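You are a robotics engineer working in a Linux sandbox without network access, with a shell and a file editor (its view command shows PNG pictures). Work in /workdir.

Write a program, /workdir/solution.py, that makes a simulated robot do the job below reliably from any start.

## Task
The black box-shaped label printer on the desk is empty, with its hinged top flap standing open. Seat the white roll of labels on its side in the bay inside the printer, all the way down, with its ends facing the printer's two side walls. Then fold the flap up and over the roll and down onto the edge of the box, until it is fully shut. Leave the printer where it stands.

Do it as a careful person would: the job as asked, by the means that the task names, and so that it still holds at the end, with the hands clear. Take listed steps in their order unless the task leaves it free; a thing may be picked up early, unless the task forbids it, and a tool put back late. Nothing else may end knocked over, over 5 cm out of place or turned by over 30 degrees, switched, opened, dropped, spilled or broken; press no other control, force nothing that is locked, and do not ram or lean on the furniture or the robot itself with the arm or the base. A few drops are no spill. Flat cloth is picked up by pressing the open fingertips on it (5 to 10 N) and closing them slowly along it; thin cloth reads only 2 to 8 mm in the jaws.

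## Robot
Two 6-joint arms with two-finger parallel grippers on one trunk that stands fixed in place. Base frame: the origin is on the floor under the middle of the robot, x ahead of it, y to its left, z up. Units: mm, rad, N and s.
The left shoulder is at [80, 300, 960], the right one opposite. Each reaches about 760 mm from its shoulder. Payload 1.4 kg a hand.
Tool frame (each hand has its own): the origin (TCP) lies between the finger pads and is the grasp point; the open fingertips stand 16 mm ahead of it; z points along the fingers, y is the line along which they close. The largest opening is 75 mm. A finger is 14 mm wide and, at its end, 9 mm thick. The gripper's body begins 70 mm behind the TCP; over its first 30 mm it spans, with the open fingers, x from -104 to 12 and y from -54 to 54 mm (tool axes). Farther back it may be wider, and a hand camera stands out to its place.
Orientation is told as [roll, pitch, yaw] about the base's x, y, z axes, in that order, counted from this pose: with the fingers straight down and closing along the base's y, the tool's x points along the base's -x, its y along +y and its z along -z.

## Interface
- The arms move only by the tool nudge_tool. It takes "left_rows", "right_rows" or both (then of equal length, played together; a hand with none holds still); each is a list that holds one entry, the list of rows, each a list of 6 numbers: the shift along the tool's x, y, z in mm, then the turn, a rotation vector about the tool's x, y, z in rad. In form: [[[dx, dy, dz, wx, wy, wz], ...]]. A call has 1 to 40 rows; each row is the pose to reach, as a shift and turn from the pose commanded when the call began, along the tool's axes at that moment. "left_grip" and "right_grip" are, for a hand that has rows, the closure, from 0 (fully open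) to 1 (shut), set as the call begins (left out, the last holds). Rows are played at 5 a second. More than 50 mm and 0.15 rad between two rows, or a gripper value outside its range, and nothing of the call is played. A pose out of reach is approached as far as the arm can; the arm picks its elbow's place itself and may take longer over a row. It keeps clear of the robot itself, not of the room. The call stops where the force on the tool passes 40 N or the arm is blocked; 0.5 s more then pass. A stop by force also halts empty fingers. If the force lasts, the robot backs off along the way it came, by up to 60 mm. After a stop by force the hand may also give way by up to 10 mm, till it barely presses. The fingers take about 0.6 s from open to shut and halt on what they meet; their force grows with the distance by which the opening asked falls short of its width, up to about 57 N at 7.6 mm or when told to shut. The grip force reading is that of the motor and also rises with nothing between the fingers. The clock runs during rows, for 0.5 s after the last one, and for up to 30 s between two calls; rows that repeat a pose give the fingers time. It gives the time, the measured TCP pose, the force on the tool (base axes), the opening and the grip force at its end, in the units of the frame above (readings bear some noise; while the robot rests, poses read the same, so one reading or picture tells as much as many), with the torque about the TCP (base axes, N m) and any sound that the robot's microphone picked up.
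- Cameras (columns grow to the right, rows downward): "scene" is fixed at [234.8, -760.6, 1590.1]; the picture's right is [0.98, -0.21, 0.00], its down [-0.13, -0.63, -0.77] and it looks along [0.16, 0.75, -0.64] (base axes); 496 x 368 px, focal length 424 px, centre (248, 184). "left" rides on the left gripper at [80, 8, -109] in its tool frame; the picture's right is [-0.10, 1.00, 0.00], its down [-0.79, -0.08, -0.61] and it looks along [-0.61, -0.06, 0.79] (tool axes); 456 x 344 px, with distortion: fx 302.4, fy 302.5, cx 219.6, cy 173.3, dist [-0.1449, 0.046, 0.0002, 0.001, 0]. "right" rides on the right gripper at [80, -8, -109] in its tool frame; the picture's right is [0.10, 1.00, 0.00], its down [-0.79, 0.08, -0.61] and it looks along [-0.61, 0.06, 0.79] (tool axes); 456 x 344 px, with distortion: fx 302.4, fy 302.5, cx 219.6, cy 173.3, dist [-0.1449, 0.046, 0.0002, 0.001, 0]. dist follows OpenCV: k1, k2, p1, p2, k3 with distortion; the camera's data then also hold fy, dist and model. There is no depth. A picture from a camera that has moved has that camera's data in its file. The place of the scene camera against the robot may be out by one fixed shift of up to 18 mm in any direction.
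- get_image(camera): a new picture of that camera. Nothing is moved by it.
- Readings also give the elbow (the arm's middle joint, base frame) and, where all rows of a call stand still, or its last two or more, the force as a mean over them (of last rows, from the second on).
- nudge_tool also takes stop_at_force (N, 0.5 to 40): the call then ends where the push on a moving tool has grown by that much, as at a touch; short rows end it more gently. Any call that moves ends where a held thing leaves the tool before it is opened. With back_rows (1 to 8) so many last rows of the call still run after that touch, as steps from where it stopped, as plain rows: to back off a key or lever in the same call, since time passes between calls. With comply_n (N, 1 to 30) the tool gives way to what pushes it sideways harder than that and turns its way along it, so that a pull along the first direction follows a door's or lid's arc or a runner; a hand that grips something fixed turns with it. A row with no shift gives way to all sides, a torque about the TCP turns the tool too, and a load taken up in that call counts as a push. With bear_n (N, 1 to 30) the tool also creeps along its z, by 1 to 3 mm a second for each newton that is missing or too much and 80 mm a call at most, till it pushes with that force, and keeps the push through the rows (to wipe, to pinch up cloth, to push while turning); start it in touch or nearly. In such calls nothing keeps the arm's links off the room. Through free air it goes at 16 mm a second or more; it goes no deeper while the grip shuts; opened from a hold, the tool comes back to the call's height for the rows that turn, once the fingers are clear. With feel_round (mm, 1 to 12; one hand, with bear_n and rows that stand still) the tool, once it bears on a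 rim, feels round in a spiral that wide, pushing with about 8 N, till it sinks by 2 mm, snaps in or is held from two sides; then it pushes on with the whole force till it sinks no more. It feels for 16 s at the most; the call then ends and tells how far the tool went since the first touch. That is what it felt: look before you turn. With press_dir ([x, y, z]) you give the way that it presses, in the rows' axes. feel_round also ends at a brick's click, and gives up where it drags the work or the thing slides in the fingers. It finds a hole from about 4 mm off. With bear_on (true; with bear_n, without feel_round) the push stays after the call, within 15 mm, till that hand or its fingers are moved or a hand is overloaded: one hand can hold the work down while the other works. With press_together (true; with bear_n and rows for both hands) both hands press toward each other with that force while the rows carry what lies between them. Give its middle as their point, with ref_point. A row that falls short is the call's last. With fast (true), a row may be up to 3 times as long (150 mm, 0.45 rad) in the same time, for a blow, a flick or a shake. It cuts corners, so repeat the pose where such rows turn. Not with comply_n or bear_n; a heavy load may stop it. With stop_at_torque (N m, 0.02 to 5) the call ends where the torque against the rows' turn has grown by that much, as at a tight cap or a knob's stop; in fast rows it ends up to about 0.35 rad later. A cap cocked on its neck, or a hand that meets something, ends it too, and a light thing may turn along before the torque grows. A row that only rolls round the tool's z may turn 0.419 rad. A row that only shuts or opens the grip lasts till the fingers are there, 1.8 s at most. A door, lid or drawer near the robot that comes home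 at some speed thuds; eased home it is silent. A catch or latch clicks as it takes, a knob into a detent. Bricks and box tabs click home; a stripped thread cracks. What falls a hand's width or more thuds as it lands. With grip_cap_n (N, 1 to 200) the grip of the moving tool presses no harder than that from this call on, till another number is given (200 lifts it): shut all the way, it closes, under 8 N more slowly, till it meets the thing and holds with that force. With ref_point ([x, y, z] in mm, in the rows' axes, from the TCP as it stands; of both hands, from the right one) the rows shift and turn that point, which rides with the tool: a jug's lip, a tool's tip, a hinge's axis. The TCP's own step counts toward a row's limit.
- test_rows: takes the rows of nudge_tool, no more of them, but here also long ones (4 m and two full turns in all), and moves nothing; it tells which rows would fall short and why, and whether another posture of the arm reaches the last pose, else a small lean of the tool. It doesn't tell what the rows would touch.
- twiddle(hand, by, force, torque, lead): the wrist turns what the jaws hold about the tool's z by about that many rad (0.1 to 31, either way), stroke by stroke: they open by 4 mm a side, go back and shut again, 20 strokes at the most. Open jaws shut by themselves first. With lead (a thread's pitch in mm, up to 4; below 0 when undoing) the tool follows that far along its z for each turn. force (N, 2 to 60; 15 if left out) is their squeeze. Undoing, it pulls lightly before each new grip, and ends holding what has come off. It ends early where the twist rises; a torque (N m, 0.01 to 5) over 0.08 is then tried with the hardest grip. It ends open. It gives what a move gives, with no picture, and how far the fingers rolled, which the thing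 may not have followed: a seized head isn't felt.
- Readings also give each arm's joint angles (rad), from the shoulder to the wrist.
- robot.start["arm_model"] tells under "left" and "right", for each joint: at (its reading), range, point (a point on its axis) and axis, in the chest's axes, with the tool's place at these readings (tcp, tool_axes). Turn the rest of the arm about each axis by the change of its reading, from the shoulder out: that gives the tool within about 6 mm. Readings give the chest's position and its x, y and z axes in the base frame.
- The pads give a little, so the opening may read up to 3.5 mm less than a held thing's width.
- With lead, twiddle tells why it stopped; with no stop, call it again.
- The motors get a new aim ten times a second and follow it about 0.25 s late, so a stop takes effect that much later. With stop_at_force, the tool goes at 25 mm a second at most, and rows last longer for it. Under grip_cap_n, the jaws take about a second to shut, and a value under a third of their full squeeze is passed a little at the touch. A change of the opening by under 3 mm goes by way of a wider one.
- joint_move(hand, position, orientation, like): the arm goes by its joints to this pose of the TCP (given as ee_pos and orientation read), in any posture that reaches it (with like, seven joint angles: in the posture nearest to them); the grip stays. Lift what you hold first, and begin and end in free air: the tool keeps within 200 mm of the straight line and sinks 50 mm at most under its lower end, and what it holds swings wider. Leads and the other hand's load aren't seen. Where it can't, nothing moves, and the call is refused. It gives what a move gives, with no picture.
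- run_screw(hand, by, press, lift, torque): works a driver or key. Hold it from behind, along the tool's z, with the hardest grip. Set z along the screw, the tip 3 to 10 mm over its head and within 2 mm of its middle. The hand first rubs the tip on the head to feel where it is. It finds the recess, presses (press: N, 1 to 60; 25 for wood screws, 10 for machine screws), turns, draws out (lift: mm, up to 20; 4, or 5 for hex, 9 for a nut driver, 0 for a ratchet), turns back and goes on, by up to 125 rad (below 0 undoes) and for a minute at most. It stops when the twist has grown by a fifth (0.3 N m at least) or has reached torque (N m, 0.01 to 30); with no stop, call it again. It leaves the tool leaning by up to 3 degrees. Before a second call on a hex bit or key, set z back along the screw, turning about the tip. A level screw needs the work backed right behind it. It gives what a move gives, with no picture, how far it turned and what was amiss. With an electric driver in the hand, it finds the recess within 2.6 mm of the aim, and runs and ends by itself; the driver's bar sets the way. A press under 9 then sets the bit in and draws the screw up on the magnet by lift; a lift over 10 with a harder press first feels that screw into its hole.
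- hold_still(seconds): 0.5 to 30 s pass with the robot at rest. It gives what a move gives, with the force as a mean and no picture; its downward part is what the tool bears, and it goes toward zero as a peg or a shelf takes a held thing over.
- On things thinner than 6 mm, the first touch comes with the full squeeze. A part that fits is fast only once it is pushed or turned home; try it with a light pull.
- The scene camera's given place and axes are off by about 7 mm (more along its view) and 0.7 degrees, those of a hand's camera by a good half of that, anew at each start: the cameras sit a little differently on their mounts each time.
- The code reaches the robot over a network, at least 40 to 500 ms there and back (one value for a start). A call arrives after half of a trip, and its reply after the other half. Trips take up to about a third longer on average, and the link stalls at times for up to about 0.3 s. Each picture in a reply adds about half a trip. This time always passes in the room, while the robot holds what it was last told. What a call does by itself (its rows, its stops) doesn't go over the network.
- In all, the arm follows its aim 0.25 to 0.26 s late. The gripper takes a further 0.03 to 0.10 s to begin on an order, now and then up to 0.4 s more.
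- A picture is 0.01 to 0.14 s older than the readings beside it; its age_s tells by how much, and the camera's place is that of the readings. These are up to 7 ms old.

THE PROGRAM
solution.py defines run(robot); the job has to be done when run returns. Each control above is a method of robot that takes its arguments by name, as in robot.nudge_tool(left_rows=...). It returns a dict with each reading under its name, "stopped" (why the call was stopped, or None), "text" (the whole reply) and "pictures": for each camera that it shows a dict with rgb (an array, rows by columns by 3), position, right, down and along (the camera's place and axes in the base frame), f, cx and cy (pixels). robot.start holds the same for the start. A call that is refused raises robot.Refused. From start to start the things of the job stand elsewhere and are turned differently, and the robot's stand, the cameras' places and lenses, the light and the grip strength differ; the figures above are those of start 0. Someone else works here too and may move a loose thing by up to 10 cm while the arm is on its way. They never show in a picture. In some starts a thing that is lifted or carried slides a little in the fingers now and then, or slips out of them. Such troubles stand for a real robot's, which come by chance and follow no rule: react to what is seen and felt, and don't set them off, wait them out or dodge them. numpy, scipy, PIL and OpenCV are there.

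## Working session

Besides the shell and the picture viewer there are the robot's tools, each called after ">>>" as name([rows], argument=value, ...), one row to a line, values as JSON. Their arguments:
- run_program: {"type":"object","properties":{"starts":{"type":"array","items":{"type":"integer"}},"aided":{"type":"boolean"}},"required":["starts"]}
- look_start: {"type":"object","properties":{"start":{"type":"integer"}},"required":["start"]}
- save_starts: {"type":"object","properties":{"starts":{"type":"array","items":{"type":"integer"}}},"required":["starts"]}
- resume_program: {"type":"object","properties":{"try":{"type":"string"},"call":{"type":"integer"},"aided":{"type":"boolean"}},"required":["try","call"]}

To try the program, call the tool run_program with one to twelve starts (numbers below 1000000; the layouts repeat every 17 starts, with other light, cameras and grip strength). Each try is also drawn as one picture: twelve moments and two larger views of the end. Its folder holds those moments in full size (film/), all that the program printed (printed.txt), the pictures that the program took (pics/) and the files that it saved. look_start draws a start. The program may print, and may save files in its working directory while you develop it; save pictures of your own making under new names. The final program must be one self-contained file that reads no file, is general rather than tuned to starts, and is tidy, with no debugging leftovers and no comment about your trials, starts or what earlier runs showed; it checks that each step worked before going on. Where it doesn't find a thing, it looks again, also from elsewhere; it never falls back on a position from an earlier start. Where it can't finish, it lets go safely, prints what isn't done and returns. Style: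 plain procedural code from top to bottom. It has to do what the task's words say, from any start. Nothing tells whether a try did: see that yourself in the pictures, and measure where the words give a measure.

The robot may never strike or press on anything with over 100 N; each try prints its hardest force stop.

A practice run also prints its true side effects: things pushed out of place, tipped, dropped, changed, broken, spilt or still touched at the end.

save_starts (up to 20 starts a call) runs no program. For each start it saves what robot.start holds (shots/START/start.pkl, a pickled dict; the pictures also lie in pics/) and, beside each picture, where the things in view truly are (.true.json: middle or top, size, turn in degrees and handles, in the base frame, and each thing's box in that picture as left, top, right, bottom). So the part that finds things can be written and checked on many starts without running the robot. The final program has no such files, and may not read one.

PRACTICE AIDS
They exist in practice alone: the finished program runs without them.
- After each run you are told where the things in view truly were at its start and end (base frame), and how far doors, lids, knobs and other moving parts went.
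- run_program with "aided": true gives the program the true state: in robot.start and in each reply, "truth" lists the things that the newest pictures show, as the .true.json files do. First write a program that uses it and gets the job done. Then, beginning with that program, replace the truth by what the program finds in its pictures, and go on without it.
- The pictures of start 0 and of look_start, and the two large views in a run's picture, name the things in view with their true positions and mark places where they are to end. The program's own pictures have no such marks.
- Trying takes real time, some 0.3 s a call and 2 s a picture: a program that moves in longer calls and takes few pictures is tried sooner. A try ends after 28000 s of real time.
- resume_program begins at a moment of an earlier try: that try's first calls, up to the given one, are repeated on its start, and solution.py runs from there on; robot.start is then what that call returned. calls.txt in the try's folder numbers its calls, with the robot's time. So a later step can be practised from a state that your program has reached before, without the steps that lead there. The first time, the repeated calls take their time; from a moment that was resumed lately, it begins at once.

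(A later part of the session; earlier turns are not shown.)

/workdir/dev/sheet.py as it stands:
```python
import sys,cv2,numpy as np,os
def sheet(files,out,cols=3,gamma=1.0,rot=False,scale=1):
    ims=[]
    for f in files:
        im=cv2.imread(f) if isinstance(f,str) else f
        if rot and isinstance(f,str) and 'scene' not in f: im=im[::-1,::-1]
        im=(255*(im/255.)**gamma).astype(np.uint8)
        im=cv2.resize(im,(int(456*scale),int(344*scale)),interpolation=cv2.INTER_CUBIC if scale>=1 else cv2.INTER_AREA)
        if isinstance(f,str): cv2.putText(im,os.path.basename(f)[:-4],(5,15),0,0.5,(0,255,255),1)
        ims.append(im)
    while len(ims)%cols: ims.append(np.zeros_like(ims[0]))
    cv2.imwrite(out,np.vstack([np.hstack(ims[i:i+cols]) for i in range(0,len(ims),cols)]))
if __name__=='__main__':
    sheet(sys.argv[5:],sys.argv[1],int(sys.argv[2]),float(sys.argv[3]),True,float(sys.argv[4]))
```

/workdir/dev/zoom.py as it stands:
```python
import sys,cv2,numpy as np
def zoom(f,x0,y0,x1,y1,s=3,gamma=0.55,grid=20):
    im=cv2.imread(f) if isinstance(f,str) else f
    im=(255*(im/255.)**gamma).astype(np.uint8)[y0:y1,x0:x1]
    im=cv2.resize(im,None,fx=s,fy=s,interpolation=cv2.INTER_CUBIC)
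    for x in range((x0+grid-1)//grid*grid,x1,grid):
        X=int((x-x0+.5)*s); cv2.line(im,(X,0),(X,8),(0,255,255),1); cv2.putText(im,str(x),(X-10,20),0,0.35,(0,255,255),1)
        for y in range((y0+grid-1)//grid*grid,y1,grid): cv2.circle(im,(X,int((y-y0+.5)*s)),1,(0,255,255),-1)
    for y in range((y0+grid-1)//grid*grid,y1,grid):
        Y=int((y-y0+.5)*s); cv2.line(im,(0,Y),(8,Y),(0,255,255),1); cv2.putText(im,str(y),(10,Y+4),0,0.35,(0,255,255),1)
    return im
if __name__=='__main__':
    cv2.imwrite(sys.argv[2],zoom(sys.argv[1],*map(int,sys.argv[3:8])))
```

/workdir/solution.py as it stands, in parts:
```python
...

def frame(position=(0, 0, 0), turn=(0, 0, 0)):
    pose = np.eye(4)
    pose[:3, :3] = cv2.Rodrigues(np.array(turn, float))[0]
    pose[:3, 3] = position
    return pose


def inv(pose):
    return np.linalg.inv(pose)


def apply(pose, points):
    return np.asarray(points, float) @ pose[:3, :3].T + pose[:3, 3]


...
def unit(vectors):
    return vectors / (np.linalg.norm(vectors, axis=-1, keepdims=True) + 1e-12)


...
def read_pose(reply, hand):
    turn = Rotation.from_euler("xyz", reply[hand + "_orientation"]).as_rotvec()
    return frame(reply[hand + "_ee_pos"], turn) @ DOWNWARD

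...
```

>>> run_program(starts=[2,3,4,5,6,10], aided=true)

```text
start 2: the program ran to its end; ended at 54 s after 45 calls; force stops 0; side effects: none; picture: runs/005_start2/film.png
truly, at the start (base frame, mm): label roll middle [423.0, -141.0, 785.0], turned -161.0 degrees; label printer roll bay top [535.0, 180.0, 758.0], turned -90.0 degrees; label printer lid middle [643.0, 180.0, 906.0], turned to 100.0 degrees (shut 0.0, open 100.0); label feed button middle [418.0, 152.0, 790.0], slid to -0.0 (shut 0.0, open 2.0); label printer middle [508.0, 180.0, 787.0], turned -90.0 degrees; right desk drawer middle [500.0, -354.0, 654.0], slid to 0.0 (shut 0.0, open 320.0); middle desk drawer middle [500.0, 275.0, 654.0], slid to 0.0 (shut 0.0, open 320.0); rubber stamp middle [650.0, -500.0, 789.0], turned -55.0 degrees; whiteboard eraser middle [710.0, 225.0, 764.0], turned -66.0 degrees; notebook middle [720.0, -360.0, 756.0], turned -99.0 degrees; label printer cord middle [682.0, 129.0, 760.0]; mouse middle [760.0, 340.0, 766.0], turned -90.0 degrees; stapler arm middle [766.0, -161.0, 791.0], turned to -0.0 degrees (shut 0.0, open 9.0); stapler middle [765.0, -160.0, 766.0], turned -62.0 degrees; right mouse button middle [790.0, 327.0, 767.0], slid to -0.0 (shut 0.0, open 1.0); ink pad middle [675.0, -600.0, 758.0], turned -90.0 degrees
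truly, at the end (base frame, mm): label roll middle [496.0, -124.0, 785.0], turned -175.0 degrees; label printer roll bay top [535.0, 180.0, 758.0], turned -90.0 degrees; label printer lid middle [643.0, 180.0, 906.0], turned to 100.0 degrees (shut 0.0, open 100.0); label feed button middle [418.0, 152.0, 790.0], slid to -0.0 (shut 0.0, open 2.0); label printer middle [508.0, 180.0, 787.0], turned -90.0 degrees; stapler arm middle [766.0, -161.0, 791.0], turned to -0.0 degrees (shut 0.0, open 9.0); mug middle [720.0, 30.0, 797.0], turned -120.0 degrees; stapler middle [765.0, -160.0, 766.0], turned -62.0 degrees; notebook middle [720.0, -360.0, 756.0], turned -99.0 degrees; label printer cord middle [682.0, 129.0, 760.0]; whiteboard eraser middle [710.0, 225.0, 764.0], turned -66.0 degrees
truly, parts that move: label printer lid turns from 0 (shut) to 100 (open) degrees: 100 at the start, 100 to 100 on the way, 100 at the end; label feed button slides from 0 (shut) to 2 (open) mm: -0 at the start, -0 to -0 on the way, -0 at the end; right desk drawer slides from 0 (shut) to 320 (open) mm: 0 at the start, 0 to 0 on the way, 0 at the end; middle desk drawer slides from 0 (shut) to 320 (open) mm: 0 at the start, 0 to 0 on the way, 0 at the end; stapler arm turns from 0 (shut) to 9 (open) degrees: -0 at the start, -0 to -0 on the way, -0 at the end; right mouse button slides from 0 (shut) to 1 (open) mm: -0 at the start, -0 to -0 on the way, -0 at the end; left mouse button slides from 0 (shut) to 1 (open) mm: -0 at the start, -0 to -0 on the way, -0 at the end; right arrow key slides from 0 (shut) to 2 (open) mm: -0 at the start, -0 to -0 on the way, -0 at the end

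start 3: the program ran to its end; ended at 57 s after 45 calls; force stops 0; side effects: none; picture: runs/005_start3/film.png
truly, at the start (base frame, mm): label roll middle [546.0, -181.0, 785.0], turned -61.0 degrees; label printer roll bay top [535.0, 80.0, 758.0], turned -90.0 degrees; label printer lid middle [643.0, 80.0, 906.0], turned to 100.0 degrees (shut 0.0, open 100.0); label printer middle [508.0, 80.0, 787.0], turned -90.0 degrees; middle desk drawer middle [500.0, 175.0, 654.0], slid to 0.0 (shut 0.0, open 320.0); right desk drawer middle [500.0, -454.0, 654.0], slid to 0.0 (shut 0.0, open 320.0); number pad clear key middle [724.0, 391.0, 761.0], slid to -0.0 (shut 0.0, open 2.0); number pad plus key middle [744.0, 362.0, 761.0], slid to -0.0 (shut 0.0, open 2.0); mouse middle [760.0, 240.0, 766.0], turned -90.0 degrees; number pad dot key middle [744.0, 381.0, 761.0], slid to -0.0 (shut 0.0, open 2.0); whiteboard eraser middle [710.0, 125.0, 764.0], turned -66.0 degrees; stapler arm middle [766.0, -261.0, 791.0], turned to -0.0 degrees (shut 0.0, open 9.0); right arrow key middle [724.0, 456.0, 761.0], slid to -0.0 (shut 0.0, open 2.0); notebook middle [720.0, -460.0, 756.0], turned -99.0 degrees; number pad zero key middle [744.0, 410.0, 761.0], slid to -0.0 (shut 0.0, open 2.0); down arrow key middle [724.0, 476.0, 761.0], slid to -0.0 (shut 0.0, open 2.0)
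truly, at the end (base frame, mm): label roll middle [546.0, -181.0, 785.0], turned -61.0 degrees; label printer roll bay top [535.0, 80.0, 758.0], turned -90.0 degrees; label printer lid middle [643.0, 80.0, 906.0], turned to 100.0 degrees (shut 0.0, open 100.0); mug middle [720.0, -70.0, 797.0], turned -120.0 degrees; stapler arm middle [766.0, -261.0, 791.0], turned to -0.0 degrees (shut 0.0, open 9.0); stapler middle [765.0, -260.0, 766.0], turned -62.0 degrees; label printer cord middle [682.0, 29.0, 760.0]; label printer middle [508.0, 80.0, 787.0], turned -90.0 degrees; label printer plug middle [790.0, 20.0, 762.0], turned -90.0 degrees; notebook middle [720.0, -460.0, 756.0], turned -99.0 degrees; whiteboard eraser middle [710.0, 125.0, 764.0], turned -66.0 degrees; number pad clear key middle [724.0, 391.0, 761.0], slid to -0.0 (shut 0.0, open 2.0); planner middle [989.0, -202.0, 870.0], turned -90.0 degrees; diary middle [989.0, -242.0, 870.0], turned -90.0 degrees
truly, parts that move: label printer lid turns from 0 (shut) to 100 (open) degrees: 100 at the start, 100 to 100 on the way, 100 at the end; middle desk drawer slides from 0 (shut) to 320 (open) mm: 0 at the start, 0 to 0 on the way, 0 at the end; right desk drawer slides from 0 (shut) to 320 (open) mm: 0 at the start, 0 to 0 on the way, 0 at the end; number pad clear key slides from 0 (shut) to 2 (open) mm: -0 at the start, -0 to -0 on the way, -0 at the end; number pad plus key slides from 0 (shut) to 2 (open) mm: -0 at the start, -0 to -0 on the way, -0 at the end; number pad dot key slides from 0 (shut) to 2 (open) mm: -0 at the start, -0 to -0 on the way, -0 at the end; stapler arm turns from 0 (shut) to 9 (open) degrees: -0 at the start, -0 to -0 on the way, -0 at the end; right arrow key slides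 from 0 (shut) to 2 (open) mm: -0 at the start, -0 to -0 on the way, -0 at the end

start 4: the program ran to its end; ended at 64 s after 45 calls; force stops 0; side effects: none; picture: runs/005_start4/film.png
truly, at the start (base frame, mm): label roll middle [601.0, -143.0, 785.0], turned 117.0 degrees; label printer roll bay top [585.0, 130.0, 758.0], turned -90.0 degrees; label printer lid middle [693.0, 130.0, 906.0], turned to 100.0 degrees (shut 0.0, open 100.0); label feed button middle [468.0, 102.0, 790.0], slid to -0.0 (shut 0.0, open 2.0); label printer middle [558.0, 130.0, 787.0], turned -90.0 degrees; middle desk drawer middle [550.0, 225.0, 654.0], slid to 0.0 (shut 0.0, open 320.0); right desk drawer middle [550.0, -404.0, 654.0], slid to 0.0 (shut 0.0, open 320.0); whiteboard eraser middle [760.0, 175.0, 764.0], turned -66.0 degrees; rubber stamp middle [700.0, -550.0, 789.0], turned -55.0 degrees; notebook middle [770.0, -410.0, 756.0], turned -99.0 degrees; label printer cord middle [732.0, 79.0, 760.0]; stapler arm middle [816.0, -211.0, 791.0], turned to -0.0 degrees (shut 0.0, open 9.0)
truly, at the end (base frame, mm): label roll middle [601.0, -143.0, 785.0], turned 117.0 degrees; label printer roll bay top [585.0, 130.0, 758.0], turned -90.0 degrees; label printer lid middle [693.0, 130.0, 906.0], turned to 100.0 degrees (shut 0.0, open 100.0); mug middle [770.0, -20.0, 797.0], turned -120.0 degrees; stapler arm middle [816.0, -211.0, 791.0], turned to -0.0 degrees (shut 0.0, open 9.0); stapler middle [815.0, -210.0, 766.0], turned -62.0 degrees; label printer cord middle [732.0, 79.0, 760.0]; label printer middle [558.0, 130.0, 787.0], turned -90.0 degrees; notebook middle [770.0, -410.0, 756.0], turned -99.0 degrees; label printer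 plug middle [840.0, 70.0, 762.0], turned -90.0 degrees; whiteboard eraser middle [760.0, 175.0, 764.0], turned -66.0 degrees; rubber stamp middle [700.0, -550.0, 789.0], turned -55.0 degrees; planner middle [1039.0, -152.0, 870.0], turned -90.0 degrees; diary middle [1039.0, -192.0, 870.0], turned -90.0 degrees
truly, parts that move: label printer lid turns from 0 (shut) to 100 (open) degrees: 100 at the start, 100 to 100 on the way, 100 at the end; label feed button slides from 0 (shut) to 2 (open) mm: -0 at the start, -0 to -0 on the way, -0 at the end; middle desk drawer slides from 0 (shut) to 320 (open) mm: 0 at the start, 0 to 0 on the way, 0 at the end; right desk drawer slides from 0 (shut) to 320 (open) mm: 0 at the start, 0 to 0 on the way, 0 at the end; stapler arm turns from 0 (shut) to 9 (open) degrees: -0 at the start, -0 to -0 on the way, -0 at the end; number pad plus key slides from 0 (shut) to 2 (open) mm: -0 at the start, -0 to -0 on the way, -0 at the end; number pad clear key slides from 0 (shut) to 2 (open) mm: -0 at the start, -0 to -0 on the way, -0 at the end; left mouse button slides from 0 (shut) to 1 (open) mm: -0 at the start, -0 to -0 on the way, -0 at the end

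start 5: the program ran to its end; ended at 47 s after 45 calls; force stops 0; side effects: none; picture: runs/005_start5/film.png
truly, at the start (base frame, mm): label roll middle [450.0, -151.0, 785.0], turned -17.0 degrees; label printer roll bay top [485.0, 180.0, 758.0], turned -90.0 degrees; label printer lid middle [593.0, 180.0, 906.0], turned to 100.0 degrees (shut 0.0, open 100.0); label printer middle [458.0, 180.0, 787.0], turned -90.0 degrees; label feed button middle [368.0, 152.0, 790.0], slid to -0.0 (shut 0.0, open 2.0); whiteboard eraser middle [660.0, 225.0, 764.0], turned -66.0 degrees; rubber stamp middle [600.0, -500.0, 789.0], turned -55.0 degrees; notebook middle [670.0, -360.0, 756.0], turned -99.0 degrees; label printer cord middle [632.0, 129.0, 760.0]; mouse middle [710.0, 340.0, 766.0], turned -90.0 degrees; number pad clear key middle [674.0, 491.0, 761.0], slid to -0.0 (shut 0.0, open 2.0); number pad plus key middle [694.0, 462.0, 761.0], slid to -0.0 (shut 0.0, open 2.0); stapler arm middle [716.0, -161.0, 791.0], turned to -0.0 degrees (shut 0.0, open 9.0); right mouse button middle [740.0, 327.0, 767.0], slid to -0.0 (shut 0.0, open 1.0); left mouse button middle [740.0, 353.0, 767.0], slid to -0.0 (shut 0.0, open 1.0); number pad dot key middle [694.0, 481.0, 761.0], slid to -0.0 (shut 0.0, open 2.0)
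truly, at the end (base frame, mm): label roll middle [523.0, -166.0, 785.0], turned -15.0 degrees; label printer roll bay top [485.0, 180.0, 758.0], turned -90.0 degrees; label printer lid middle [593.0, 180.0, 906.0], turned to 100.0 degrees (shut 0.0, open 100.0); label printer middle [458.0, 180.0, 787.0], turned -90.0 degrees; stapler arm middle [716.0, -161.0, 791.0], turned to -0.0 degrees (shut 0.0, open 9.0); stapler middle [715.0, -160.0, 766.0], turned -62.0 degrees; mug middle [670.0, 30.0, 797.0], turned -120.0 degrees; notebook middle [670.0, -360.0, 756.0], turned -99.0 degrees; label printer cord middle [632.0, 129.0, 760.0]; whiteboard eraser middle [660.0, 225.0, 764.0], turned -66.0 degrees; rubber stamp middle [600.0, -500.0, 789.0], turned -55.0 degrees; label printer plug middle [740.0, 120.0, 762.0], turned -90.0 degrees; mouse middle [710.0, 340.0, 766.0], turned -90.0 degrees; number pad clear key middle [674.0, 491.0, 761.0], slid to -0.0 (shut 0.0, open 2.0); number pad plus key middle [694.0, 462.0, 761.0], slid to -0.0 (shut 0.0, open 2.0); right mouse button middle [740.0, 327.0, 767.0], slid to -0.0 (shut 0.0, open 1.0)
truly, parts that move: label printer lid turns from 0 (shut) to 100 (open) degrees: 100 at the start, 100 to 100 on the way, 100 at the end; label feed button slides from 0 (shut) to 2 (open) mm: -0 at the start, -0 to -0 on the way, -0 at the end; number pad clear key slides from 0 (shut) to 2 (open) mm: -0 at the start, -0 to -0 on the way, -0 at the end; number pad plus key slides from 0 (shut) to 2 (open) mm: -0 at the start, -0 to -0 on the way, -0 at the end; stapler arm turns from 0 (shut) to 9 (open) degrees: -0 at the start, -0 to -0 on the way, -0 at the end; right mouse button slides from 0 (shut) to 1 (open) mm: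 -0 at the start, -0 to -0 on the way, -0 at the end; left mouse button slides from 0 (shut) to 1 (open) mm: -0 at the start, -0 to -0 on the way, -0 at the end; number pad dot key slides from 0 (shut) to 2 (open) mm: -0 at the start, -0 to -0 on the way, -0 at the end

start 6: the program ran to its end; ended at 45 s after 45 calls; force stops 0; side effects: none; picture: runs/005_start6/film.png
truly, at the start (base frame, mm): label roll middle [493.0, -19.0, 785.0], turned -43.0 degrees; label printer roll bay top [585.0, 180.0, 758.0], turned -90.0 degrees; label printer lid middle [693.0, 180.0, 906.0], turned to 100.0 degrees (shut 0.0, open 100.0); label feed button middle [468.0, 152.0, 790.0], slid to -0.0 (shut 0.0, open 2.0); label printer middle [558.0, 180.0, 787.0], turned -90.0 degrees; middle desk drawer middle [550.0, 275.0, 654.0], slid to 0.0 (shut 0.0, open 320.0); right desk drawer middle [550.0, -354.0, 654.0], slid to 0.0 (shut 0.0, open 320.0); whiteboard eraser middle [760.0, 225.0, 764.0], turned -66.0 degrees; label printer cord middle [732.0, 129.0, 760.0]; notebook middle [770.0, -360.0, 756.0], turned -99.0 degrees; mouse middle [810.0, 340.0, 766.0], turned -90.0 degrees; number pad clear key middle [774.0, 491.0, 761.0], slid to -0.0 (shut 0.0, open 2.0); stapler arm middle [816.0, -161.0, 791.0], turned to -0.0 degrees (shut 0.0, open 9.0); ink pad middle [725.0, -600.0, 758.0], turned -90.0 degrees
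truly, at the end (base frame, mm): label roll middle [493.0, -19.0, 785.0], turned -43.0 degrees; label printer roll bay top [585.0, 180.0, 758.0], turned -90.0 degrees; label printer lid middle [693.0, 180.0, 906.0], turned to 100.0 degrees (shut 0.0, open 100.0); label feed button middle [468.0, 152.0, 790.0], slid to -0.0 (shut 0.0, open 2.0); label printer middle [558.0, 180.0, 787.0], turned -90.0 degrees; mug middle [770.0, 30.0, 797.0], turned -120.0 degrees; stapler arm middle [816.0, -161.0, 791.0], turned to -0.0 degrees (shut 0.0, open 9.0); middle desk drawer middle [550.0, 275.0, 654.0], slid to 0.0 (shut 0.0, open 320.0); stapler middle [815.0, -160.0, 766.0], turned -62.0 degrees; label printer plug middle [840.0, 120.0, 762.0], turned -90.0 degrees; notebook middle [770.0, -360.0, 756.0], turned -99.0 degrees
truly, parts that move: label printer lid turns from 0 (shut) to 100 (open) degrees: 100 at the start, 100 to 100 on the way, 100 at the end; label feed button slides from 0 (shut) to 2 (open) mm: -0 at the start, -0 to -0 on the way, -0 at the end; middle desk drawer slides from 0 (shut) to 320 (open) mm: 0 at the start, 0 to 0 on the way, 0 at the end; right desk drawer slides from 0 (shut) to 320 (open) mm: 0 at the start, 0 to 0 on the way, 0 at the end; number pad clear key slides from 0 (shut) to 2 (open) mm: -0 at the start, -0 to -0 on the way, -0 at the end; stapler arm turns from 0 (shut) to 9 (open) degrees: -0 at the start, -0 to -0 on the way, -0 at the end; number pad plus key slides from 0 (shut) to 2 (open) mm: -0 at the start, -0 to -0 on the way, -0 at the end; left mouse button slides from 0 (shut) to 1 (open) mm: -0 at the start, -0 to -0 on the way, -0 at the end

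start 10: the program ran to its end; ended at 45 s after 45 calls; force stops 0; side effects: none; picture: runs/005_start10/film.png
truly, at the start (base frame, mm): label roll middle [421.0, -234.0, 785.0], turned -157.0 degrees; label printer roll bay top [535.0, 80.0, 758.0], turned -90.0 degrees; label printer lid middle [643.0, 80.0, 906.0], turned to 100.0 degrees (shut 0.0, open 100.0); label printer middle [508.0, 80.0, 787.0], turned -90.0 degrees; middle desk drawer middle [500.0, 175.0, 654.0], slid to 0.0 (shut 0.0, open 320.0); right desk drawer middle [500.0, -454.0, 654.0], slid to 0.0 (shut 0.0, open 320.0); number pad clear key middle [724.0, 391.0, 761.0], slid to -0.0 (shut 0.0, open 2.0); mouse middle [760.0, 240.0, 766.0], turned -90.0 degrees; whiteboard eraser middle [710.0, 125.0, 764.0], turned -66.0 degrees; stapler arm middle [766.0, -261.0, 791.0], turned to -0.0 degrees (shut 0.0, open 9.0); notebook middle [720.0, -460.0, 756.0], turned -99.0 degrees; stapler middle [765.0, -260.0, 766.0], turned -62.0 degrees; rubber stamp middle [650.0, -600.0, 789.0], turned -55.0 degrees; left mouse button middle [790.0, 253.0, 767.0], slid to -0.0 (shut 0.0, open 1.0); label printer cord middle [682.0, 29.0, 760.0]; right mouse button middle [790.0, 227.0, 767.0], slid to -0.0 (shut 0.0, open 1.0)
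truly, at the end (base frame, mm): label roll middle [421.0, -234.0, 785.0], turned -157.0 degrees; label printer roll bay top [535.0, 80.0, 758.0], turned -90.0 degrees; label printer lid middle [643.0, 80.0, 906.0], turned to 100.0 degrees (shut 0.0, open 100.0); label feed button middle [418.0, 52.0, 790.0], slid to -0.0 (shut 0.0, open 2.0); label printer middle [508.0, 80.0, 787.0], turned -90.0 degrees; stapler arm middle [766.0, -261.0, 791.0], turned to -0.0 degrees (shut 0.0, open 9.0); mug middle [720.0, -70.0, 797.0], turned -120.0 degrees; stapler middle [765.0, -260.0, 766.0], turned -62.0 degrees; label printer cord middle [682.0, 29.0, 760.0]; notebook middle [720.0, -460.0, 756.0], turned -99.0 degrees; rubber stamp middle [650.0, -600.0, 789.0], turned -55.0 degrees
truly, parts that move: label printer lid turns from 0 (shut) to 100 (open) degrees: 100 at the start, 100 to 100 on the way, 100 at the end; middle desk drawer slides from 0 (shut) to 320 (open) mm: 0 at the start, 0 to 0 on the way, 0 at the end; right desk drawer slides from 0 (shut) to 320 (open) mm: 0 at the start, 0 to 0 on the way, 0 at the end; number pad clear key slides from 0 (shut) to 2 (open) mm: -0 at the start, -0 to -0 on the way, -0 at the end; stapler arm turns from 0 (shut) to 9 (open) degrees: -0 at the start, -0 to -0 on the way, -0 at the end; left mouse button slides from 0 (shut) to 1 (open) mm: -0 at the start, -0 to -0 on the way, -0 at the end; right mouse button slides from 0 (shut) to 1 (open) mm: -0 at the start, -0 to -0 on the way, -0 at the end; number pad slash key slides from 0 (shut) to 2 (open) mm: -0 at the start, -0 to -0 on the way, -0 at the end
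```

```bash
cd /workdir; cat > /tmp/a.py <<'E'
import sys,pickle; sys.path.insert(0,'/workdir/dev')
from zoom import *
from sheet import sheet
for s in (2,5):
    L=pickle.load(open(f'/workdir/runs/005_start{s}/log.pkl','rb'))['log']
    print([(l['tag'],[t['centre'] for t in l['truth'] if t['name']=='label roll'],l['reply']['right_ee_pos']) for l in L if l['hand']=='right'])
L=pickle.load(open(f'/workdir/runs/005_start3/log.pkl','rb'))['log']
print([l['reply'][l['hand']+'_grip_width'] for l in L[:4]])
a=zoom(L[2]['pic']['rgb'][:,:,::-1],0,110,456,344,3,.7); b=zoom(L[3]['pic']['rgb'][:,:,::-1],0,110,456,344,3,.7)
cv2.imwrite('/tmp/z1.png',np.vstack([a,b]))
E
python3 /tmp/a.py
```

```text
[('fing', [[423.0, -141.0, 785.0]], [330.4, -400.6, 946.7]), ('fing', [[423.0, -141.0, 785.0]], [329.1, -400.6, 947.3]), ('roll', [[423.0, -141.0, 785.0]], [327.6, -200.0, 1019.9]), ('roll', [[423.0, -141.0, 785.0]], [420.0, -144.8, 956.2]), ('roll', [[496.0, -124.0, 785.0]], [422.1, -142.5, 888.3]), ('roll', [[496.0, -124.0, 785.0]], [425.9, -141.0, 850.3])]
[('fing', [[450.0, -151.0, 785.0]], [330.6, -400.5, 945.1]), ('fing', [[450.0, -151.0, 785.0]], [330.7, -400.9, 946.4]), ('roll', [[450.0, -151.0, 785.0]], [331.0, -198.3, 1020.4]), ('roll', [[450.0, -151.0, 785.0]], [445.4, -151.1, 956.9]), ('roll', [[503.0, -162.0, 785.0]], [447.7, -149.9, 890.2]), ('roll', [[523.0, -166.0, 785.0]], [449.0, -149.9, 850.3])]
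[75.2, 44.9, 75.2, 45.1]
```

View /tmp/z1.png

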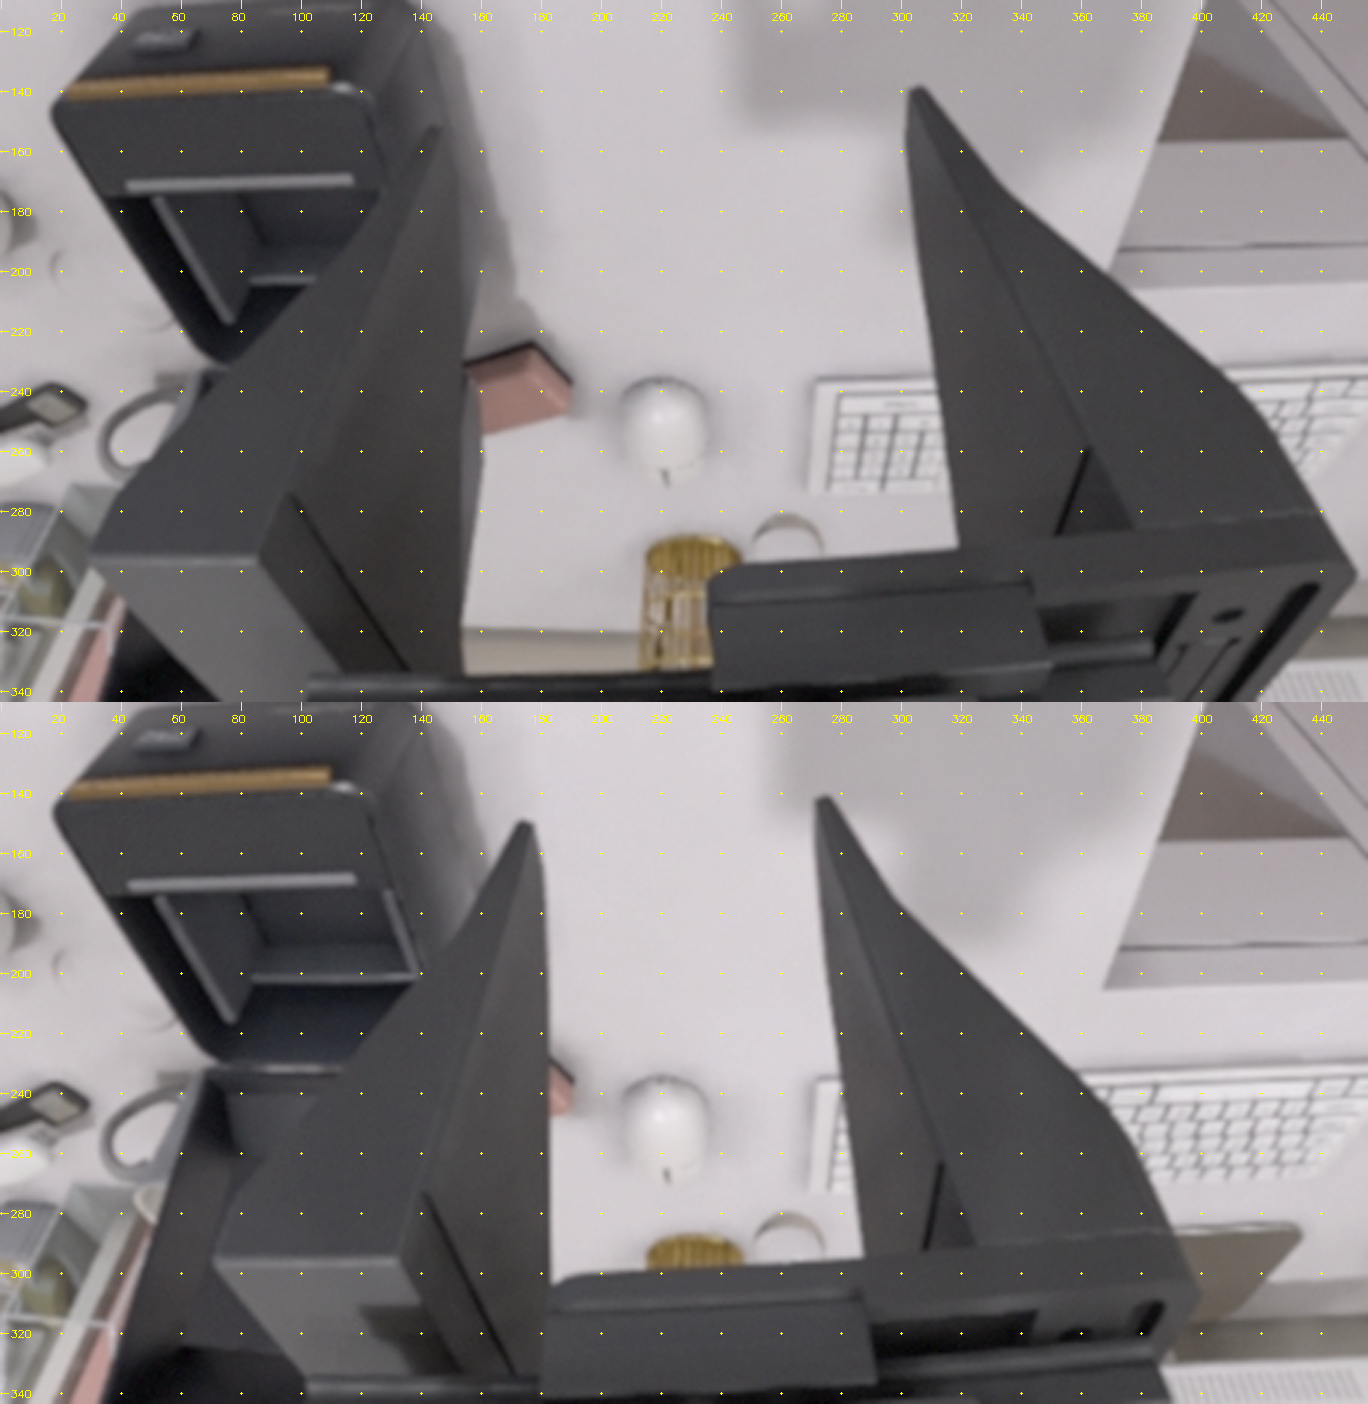

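```bash
cd /workdir
cat > dev/p3_cam.py <<'E'

# ---------------------------------------------------------------- pictures and edge fitting

def make_view(picture):
    """A picture with its camera pose, brightness and tint (green against red and blue)."""
    axes = np.array([picture["right"], picture["down"], picture["along"]]).T
    rgb = np.asarray(picture["rgb"], np.float32)
    soft = np.log(cv2.GaussianBlur(rgb, (0, 0), 1.2) + 8)
    return SimpleNamespace(
        pose=frame(picture["position"], Rotation.from_matrix(axes).as_rotvec()),
        focal=np.array([picture["f"], picture.get("fy", picture["f"])]),
        centre=np.array([picture["cx"], picture["cy"]]),
        dist=np.array(picture.get("dist", np.zeros(5)), float),
        rgb=rgb, grey=cv2.GaussianBlur(rgb.mean(2), (0, 0), 0.6),
        tint=soft[..., 1] - (soft[..., 0] + soft[..., 2]) / 2,
        clear=np.ones(rgb.shape[:2], np.float32))


def pixels(view, points):
    """Pixels of points given in the camera's frame."""
    flat = points[..., :2] / np.maximum(points[..., 2:], 1.0)
    radius2 = np.minimum((flat ** 2).sum(-1, keepdims=True), 1.6)
    k1, k2, p1, p2, k3 = view.dist
    skew = np.array([p2, p1])
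    gain = 1 + radius2 * (k1 + radius2 * (k2 + radius2 * k3)) + 2 * (flat @ skew)[..., None]
    return np.clip((flat * gain + radius2 * skew) * view.focal + view.centre, -5000, 5000)


def sample(image, uv):
    """The image's values at pixels uv, 0 outside of it."""
    flat = uv.reshape(-1, 2).astype(np.float32)
    padded = np.concatenate([flat, np.zeros((1024 - len(flat) % 1024, 2), np.float32)])
    values = cv2.remap(image, padded.reshape(-1, 1024, 2), None, cv2.INTER_LINEAR)
    return values.ravel()[:len(flat)].reshape(uv.shape[:-1])


def paint(view, polygons, grow):
    """Mask that is 0 within grow pixels of the polygons and 1 elsewhere."""
    mask = np.ones_like(view.clear)
    for polygon in polygons:
        corners = np.round(polygon).astype(np.int32)
        cv2.fillPoly(mask, [corners], 0)
        cv2.polylines(mask, [corners], True, 0, 2 * grow + 1)
    return mask


def outline(view, pose, corners):
    """The corners of a convex body that form its outline, clockwise in the picture."""
    points = apply(pose, corners)
    flat = points[:, :2] / np.maximum(points[:, 2:], 1.0)
    return corners[cv2.convexHull(flat.astype(np.float32), returnPoints=False)[:, 0]]


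def chain(corners, sign, closed=True):
    """Segments (start, end, sign); sign 1: brighter to the right of the way in the picture, 0: either."""
    corners = np.asarray(corners, float)
    ends = np.roll(corners, -1, 0)
    rows = np.column_stack([corners, ends, np.full(len(corners), sign)])
    return rows if closed else rows[:-1]


def spread(segments, spacing):
    """Points along the segments as rows (point, direction, sign)."""
    along = segments[:, 3:6] - segments[:, :3]
    counts = np.ceil(np.linalg.norm(along, axis=1) / spacing - 0.01).astype(int).clip(1)
    index = np.repeat(np.arange(len(segments)), counts)
    part = np.concatenate([(np.arange(count) + 0.5) / count for count in counts])
    points = segments[index, :3] + part[:, None] * along[index]
    return np.column_stack([points, unit(along[index]), segments[index, 6]])


def in_picture(view, pose, edges):
    """Pixels of the edge points, their normals to the right, and which of them are in clear view."""
    points = apply(pose, edges[:, :3])
    uv = pixels(view, points)
    way = unit(pixels(view, apply(pose, edges[:, :3] + 0.1 * edges[:, 3:6])) - uv)
    inside = np.all((uv > 3) & (uv < np.array(view.grey.shape[::-1]) - 4), axis=1)
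    return uv, way[:, ::-1] * [-1, 1], inside & (points[:, 2] > 20) & (sample(view.clear, uv) > 0.9)


def seek_edges(view, uv, normal, sign, reach, tint_gain):
    """Offset along each normal to the likeliest edge within reach, and its strength from 0 to 1."""
    steps = np.arange(-reach - 1.5, reach + 1.6, 0.5)
    lines = uv[:, None] + steps[:, None] * normal[:, None]
    lines = lines + np.array([-1.5, 0, 1.5])[:, None, None, None] * (normal[:, ::-1] * [1, -1])[:, None]
    lines = np.clip(lines, 0, np.array(view.grey.shape[::-1]) - 1)
    grey = sample(view.grey, lines).mean(0)
    slope = grey[:, 4:] - grey[:, :-4]
    slope = np.where(sign[:, None] == 0, np.abs(slope), sign[:, None] * slope)
    level = (grey[:, 4:] + grey[:, :-4]) / 2
    if tint_gain:
        tint = sample(view.tint, lines).mean(0)
        lit = np.clip(level / 40 - 2, 0, 1)
        slope = slope + tint_gain * lit * np.clip(tint[:, 4:] - tint[:, :-4], -0.01, 0.01)
    before, peak, after = slope[:, :-2], slope[:, 1:-1], slope[:, 2:]
    strength = np.maximum(peak, 0) ** 2
    strength = strength / (strength + (2.5 + 0.02 * level[:, 1:-1]) ** 2) * (peak >= before) * (peak > after)
    merit = strength * (1 + np.maximum(peak, 0) / 60) * np.exp(-(steps[3:-3] / reach) ** 2)
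    at = np.arange(len(uv)), merit.argmax(1)
    fine = 0.25 * (after[at] - before[at]) / np.maximum(2 * peak[at] - before[at] - after[at], 1e-6)
    return steps[3:-3][at[1]] + np.clip(fine, -0.5, 0.5), strength[at]


def fit_edges(view, edges_of, place, count, reaches, tint_gain=0):
    """Fit a model to the picture. place(x) is its pose in the camera, x being count standard deviations.

    The result holds x, the pose, the number of edge points in view and the share that met an edge."""
    x = np.zeros(count)
    for reach in (*reaches, None):
        pose = place(x)
        edges = edges_of(view, pose)
        uv, normal, seen = in_picture(view, pose, edges)
        if seen.sum() < 12:
            return SimpleNamespace(x=x, pose=pose, seen=0, share=0.0, score=0.0)
        edges, uv, normal = edges[seen], uv[seen], normal[seen]
        offset, strength = seek_edges(view, uv, normal, edges[:, 6], reach or 2, tint_gain)
        if reach is None:
            break
        moved = [pixels(view, apply(place(x + step), edges[:, :3])) for step in 1e-3 * np.eye(count)]
        jacobian = 1e3 * ((np.array(moved) - uv) * normal).sum(2).T
        step = np.zeros(count)
        for width in (0.8, 0.5, 0.4, 0.35):
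            miss = (offset - jacobian @ step) / (0.4 + width * reach)
            weighted = jacobian.T * strength / (1 + miss ** 2) ** 2 / (1 + 0.3 * reach) ** 2
            step = np.linalg.solve(weighted @ jacobian + np.eye(count), weighted @ offset - x)
        x = x + step
    met = strength * np.exp(-(offset / 1.3) ** 2)
    return SimpleNamespace(x=x, pose=pose, seen=len(met), share=met.mean(), score=met.sum())

E
cat > dev/ba.py <<'E'
import sys,pickle,glob; sys.path.insert(0,'/workdir/dev')
G={}
def load(*parts):
    src=''.join(open(f'/workdir/dev/{p}.py').read() for p in parts)
    exec(compile(src,'parts','exec'),G); return G
import numpy as np, cv2
np.set_printoptions(precision=2,suppress=True,linewidth=170)
def draw(view,pose,edges,im=None,s=2,gamma=.6,col=None):
    if im is None:
        im=(255*(view.rgb[:,:,::-1]/255.)**gamma).astype(np.uint8); im=cv2.resize(im,None,fx=s,fy=s,interpolation=cv2.INTER_CUBIC)
    uv,n,seen=G['in_picture'](view,pose,edges)
    if seen.sum()==0: return im
    off,st=G['seek_edges'](view,uv[seen],n[seen],edges[seen,6],2,0)
    for p,o,w in zip(uv[seen],off,st):
        c=col or ((0,255,0) if w>.4 and abs(o)<1 else (0,0,255))
        cv2.circle(im,(int((p[0]+.5)*s),int((p[1]+.5)*s)),1 if s>1 else 0,c,-1)
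    return im
def ba_step(items,theta,prior,theta0,reach=2,tint=0):
    """items: (view, edges_of(theta)(view,pose), place, x); returns theta update"""
    n=len(theta); H=np.diag(1/prior**2); b=(theta0-theta)/prior**2
    for view,mk,place,x in items:
        pose=place(x); E=mk(theta)(view,pose); uv,nr,seen=G['in_picture'](view,pose,E)
        if seen.sum()<12: continue
        off,st=G['seek_edges'](view,uv[seen],nr[seen],E[seen,6],reach,tint)
        def d(P): return 1e3*((G['pixels'](view,P)-uv)*nr).sum(1)[seen]
        Jx=np.array([d(G['apply'](place(x+e),E[:,:3])) for e in 1e-3*np.eye(len(x))]).T
        Jt=[]
        for e in 1e-3*np.eye(n):
            E2=mk(theta+e)(view,pose)
            Jt.append(d(G['apply'](pose,E2[:,:3])) if E2.shape==E.shape and np.abs(E2-E).max()<.1 else np.zeros(seen.sum()))
        Jt=np.array(Jt).T; w=st/(1+(off/(.4+.35*reach))**2)**2/2.5
        Hx=np.linalg.inv(Jx.T*w@Jx+np.eye(len(x))); C=Jt.T*w@Jx
        H+=Jt.T*w@Jt-C@Hx@C.T; b+=Jt.T@(w*off)-C@Hx@(Jx.T@(w*off)-x)
    return theta+np.linalg.solve(H,b)
E
cat > /tmp/a.py <<'E'
import sys; sys.path.insert(0,'/workdir/dev')
from ba import *
globals().update(load('p1_geom','p3_cam'))
from scipy.optimize import least_squares
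L=pickle.load(open(f'/workdir/runs/005_start3/log.pkl','rb'))['log']
v=make_view(L[2]['pic']); M=inv(read_pose(L[2]['reply'],'left'))@v.pose
R=[[(319,292),(287,295)],[(303,185),(273,185)],[(301,158),(271,160)],[(303,139),(272,142)],[(308,138.5),(276,141.5)],[(335,173),(298,176)],[(412,239),(366,243)],[(425,256),(378,260)],[(451,300),(399,306)],[(243,298),(190,301)],[(236,305),(181,309)]]
Lf={2:[(152,170),(181,168)],3:[(147,152),(177,150)],4:[(143,152),(172,150)],5:[(122,184),(153,183)],7:[(43,268),(85,268)]}
def res(x):
    C=inv(frame(x[:3])@M); P=x[3:].reshape(-1,3); r=list(x[:3]/3)
    for i,o in enumerate(R):
        for w,u in zip((37.5,22.5),o): r+=list(pixels(v,apply(C,P[i]+[0,w,0]))-u)
    for i,o in Lf.items():
        for w,u in zip((37.5,22.5),o): r+=list(pixels(v,apply(C,(P[i]+[0,w,0])*[1,-1,1]))-u)
    r+=[P[3,2]-16,P[0,1],P[1,1],P[2,1]]
    return r
s=least_squares(res,np.r_[0,0,0,np.tile([0,0,-20.],len(R))]); print(s.x[:3]); print(s.x[3:].reshape(-1,3)); print(s.fun)
E
python3 /tmp/a.py
```

```text
[-0.   -2.4   0.93]
[[-46.11   0.71 -36.29]
 [-18.87   0.03   7.67]
 [ -7.1   -0.21  13.37]
 [  2.04   0.58  15.9 ]
 [  3.22   2.35  14.27]
 [ -0.23   8.7   -7.13]
 [  4.16  21.03 -49.47]
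 [  2.86  23.41 -53.51]
 [  0.3   24.4  -68.77]
 [  2.09 -33.13 -63.57]
 [  3.96 -35.09 -66.75]]
[-0.   -0.8   0.31  0.4   0.2  -0.71 -0.18 -0.07 -1.15  0.05  1.15  0.61  0.08  0.19  0.43  0.3   0.37  0.18 -0.24 -0.08  0.25  0.41 -0.34 -1.37 -2.1   0.73 -2.39 -0.03
 -0.25  0.02  0.25 -1.01 -5.15 -0.69 -4.38  0.02  0.19 -0.02 -0.19  0.01  0.26 -0.01 -0.26  0.04  0.84 -0.03 -0.85  0.23 -0.14  0.4  -0.49  0.37  0.19  0.11 -0.42 -0.34
  0.35  0.69 -0.3  -0.85  3.07  0.87  1.63  0.15  5.49 -0.79  4.89 -0.1   0.71  0.03 -0.21]
```

```bash
cd /workdir; cat > dev/fit_fingers.py <<'E'
import sys; sys.path.insert(0,'/workdir/dev')
from ba import *
globals().update(load('p1_geom','p3_cam'))
from sheet import sheet
data=[]
for s in range(17):
    d=pickle.load(open(f'/workdir/shots/{s}/start.pkl','rb'))
    for h in('left','right'): data.append((h,d,d['pictures'][h]))
for f in sorted(glob.glob('/workdir/runs/005_*/log.pkl')):
    for l in pickle.load(open(f,'rb'))['log']:
        if l['tag']=='fing': data.append((l['hand'],l['reply'],l['pic']))
NOM={}
for h in('left','right'):
    Ms=[inv(read_pose(r,h))@make_view(p).pose for hh,r,p in data if hh==h]
    NOM[h]=frame(np.mean([M[:3,3] for M in Ms],0),Rotation.from_matrix([M[:3,:3] for M in Ms]).mean().as_rotvec()); print(NOM[h])
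F=np.array([[-44,0,-33],[-18.9,0,7.7],[-7,0,13.4],[2,0.3,16],[3,2.6,15],[0,8.7,-7],[4,21,-49.5],[3,23.4,-53.5],[.3,24.4,-66],[2,20,-63.6],[2,-31,-63.6]],float)
def mk(h,w):
    def m(th):
        P=th.reshape(-1,3)+[0,w/2,0]; side=1 if h=='left' else -1
        segs=np.vstack([chain(P[:9],-1,False),chain(P[:9]*[1,-1,1],1,False),chain((P[9:]*[1,side,1])-[[0,20*side,0],[0,0,0]],side,False)])
        cnt=[14,4,3,2,8,16,2,5]*2+[10]
        E=np.array([[*(s[:3]+(s[3:6]-s[:3])*(k+.5)/c),*unit(s[3:6]-s[:3]),s[6]] for s,c in zip(segs,cnt) for k in range(c)])
        return lambda view,pose:E
    return m
items=[]
for h,r,p in data:
    v=make_view(p); w=75. if r[h+'_grip_width']>70 else 45.
    place=(lambda M:lambda x:inv(frame(4*x[:3])@M@frame(turn=.006*x[3:])))(NOM[h])
    items.append([v,mk(h,w),place,np.zeros(6)])
th0=F.ravel().copy(); th=th0.copy(); pr=np.full(F.shape,3.); pr[:3,1]=.1; pr[3]=[.5,.3,.1]; pr=pr.ravel()
for it in range(6):
    sh=[]
    for I in items:
        f=fit_edges(I[0],I[1](th),I[2],6,(24,20,14,10,6,4,3,2)); I[3]=f.x; sh.append(f.share)
    print(np.mean(sh),np.min(sh),np.mean([I[3] for I in items],0),np.std([I[3] for I in items],0))
    for k in range(2): th=ba_step(items,th,pr,th0,4 if it<3 else 2)
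print(th.reshape(-1,3).round(1).tolist())
ims=[draw(I[0],I[2](I[3]),I[1](th)(0,0))[220:] for I in [items[i] for i in (np.argmin(sh),3,10,37)]]
cv2.imwrite('/tmp/s.png',np.vstack([np.hstack(ims[:2]),np.hstack(ims[2:])]))
for i in range(34,len(items),4): print([ (4*items[j][3][:3]).round(1).tolist() for j in range(i,i+4)])
E
time python3 dev/fit_fingers.py
```

```text
[[  -0.1    -0.79   -0.61   80.27]
 [   1.     -0.08   -0.06    7.89]
 [  -0.     -0.61    0.79 -108.38]
 [   0.      0.      0.      1.  ]]
[[   0.1    -0.79   -0.61   80.05]
 [   1.      0.08    0.06   -7.91]
 [  -0.     -0.61    0.79 -109.46]
 [   0.      0.      0.      1.  ]]
0.6364185603491284 0.39225428376786836 [-1.02 -0.12 -0.21  0.69 -0.02  0.09] [0.83 0.53 1.04 0.34 0.24 0.44]
0.7030495960847839 0.44351581489692155 [-0.37 -0.08  0.31 -1.   -0.16 -0.17] [0.81 0.55 1.03 0.42 0.32 0.49]
0.7731763084174684 0.5005643194377226 [-0.5  -0.11 -0.   -0.07 -0.02 -0.06] [0.81 0.54 1.03 0.45 0.35 0.58]
0.7736439910868499 0.5004020918480413 [-0.51 -0.11  0.   -0.09  0.   -0.05] [0.81 0.53 1.03 0.46 0.36 0.58]
0.771988734876881 0.49739785349642307 [-0.51 -0.11 -0.01 -0.08  0.01 -0.05] [0.81 0.53 1.03 0.45 0.35 0.57]
0.7711938034946186 0.49754721870875535 [-0.51 -0.11 -0.01 -0.07  0.01 -0.05] [0.81 0.53 1.03 0.44 0.35 0.57]
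[[-41.6, 0.3, -32.6], [-17.9, 0.0, 3.2], [-6.3, -0.1, 14.9], [3.0, 0.2, 16.0], [4.9, 2.2, 15.0], [5.4, 6.9, -13.1], [6.6, 21.1, -50.3], [10.9, 18.9, -58.7], [3.7, 23.7, -68.7], [4.1, 20.0, -63.3], [4.6, -31.0, -63.6]]
[[1.1, -0.7, -4.2], [0.3, -0.4, -4.0], [-4.1, -3.7, 3.9], [-5.0, -3.9, 4.1]]
[[-1.3, 2.0, -1.9], [-2.0, 2.3, -1.7], [4.5, -1.3, -7.7], [1.7, -1.5, -3.0]]
[[-1.9, 1.4, -1.4], [-2.6, 1.5, -1.1], [1.7, -1.7, 1.4], [0.8, -2.3, 1.6]]
[[-6.1, 1.7, 5.9], [-6.7, 2.1, 6.1], [-1.0, -0.7, -2.1], [-1.6, -1.0, -1.9]]
[[2.2, 0.8, -2.6], [1.4, 1.0, -2.4], [-5.6, -2.9, 3.1], [-6.3, -3.1, 3.2]]
[[-4.8, -3.2, 5.3], [-5.4, -2.7, 5.4], [-5.1, 0.4, 4.3], [-6.0, 0.1, 4.5]]
real	0m53.025s
user	0m50.930s
sys	0m1.943s
```

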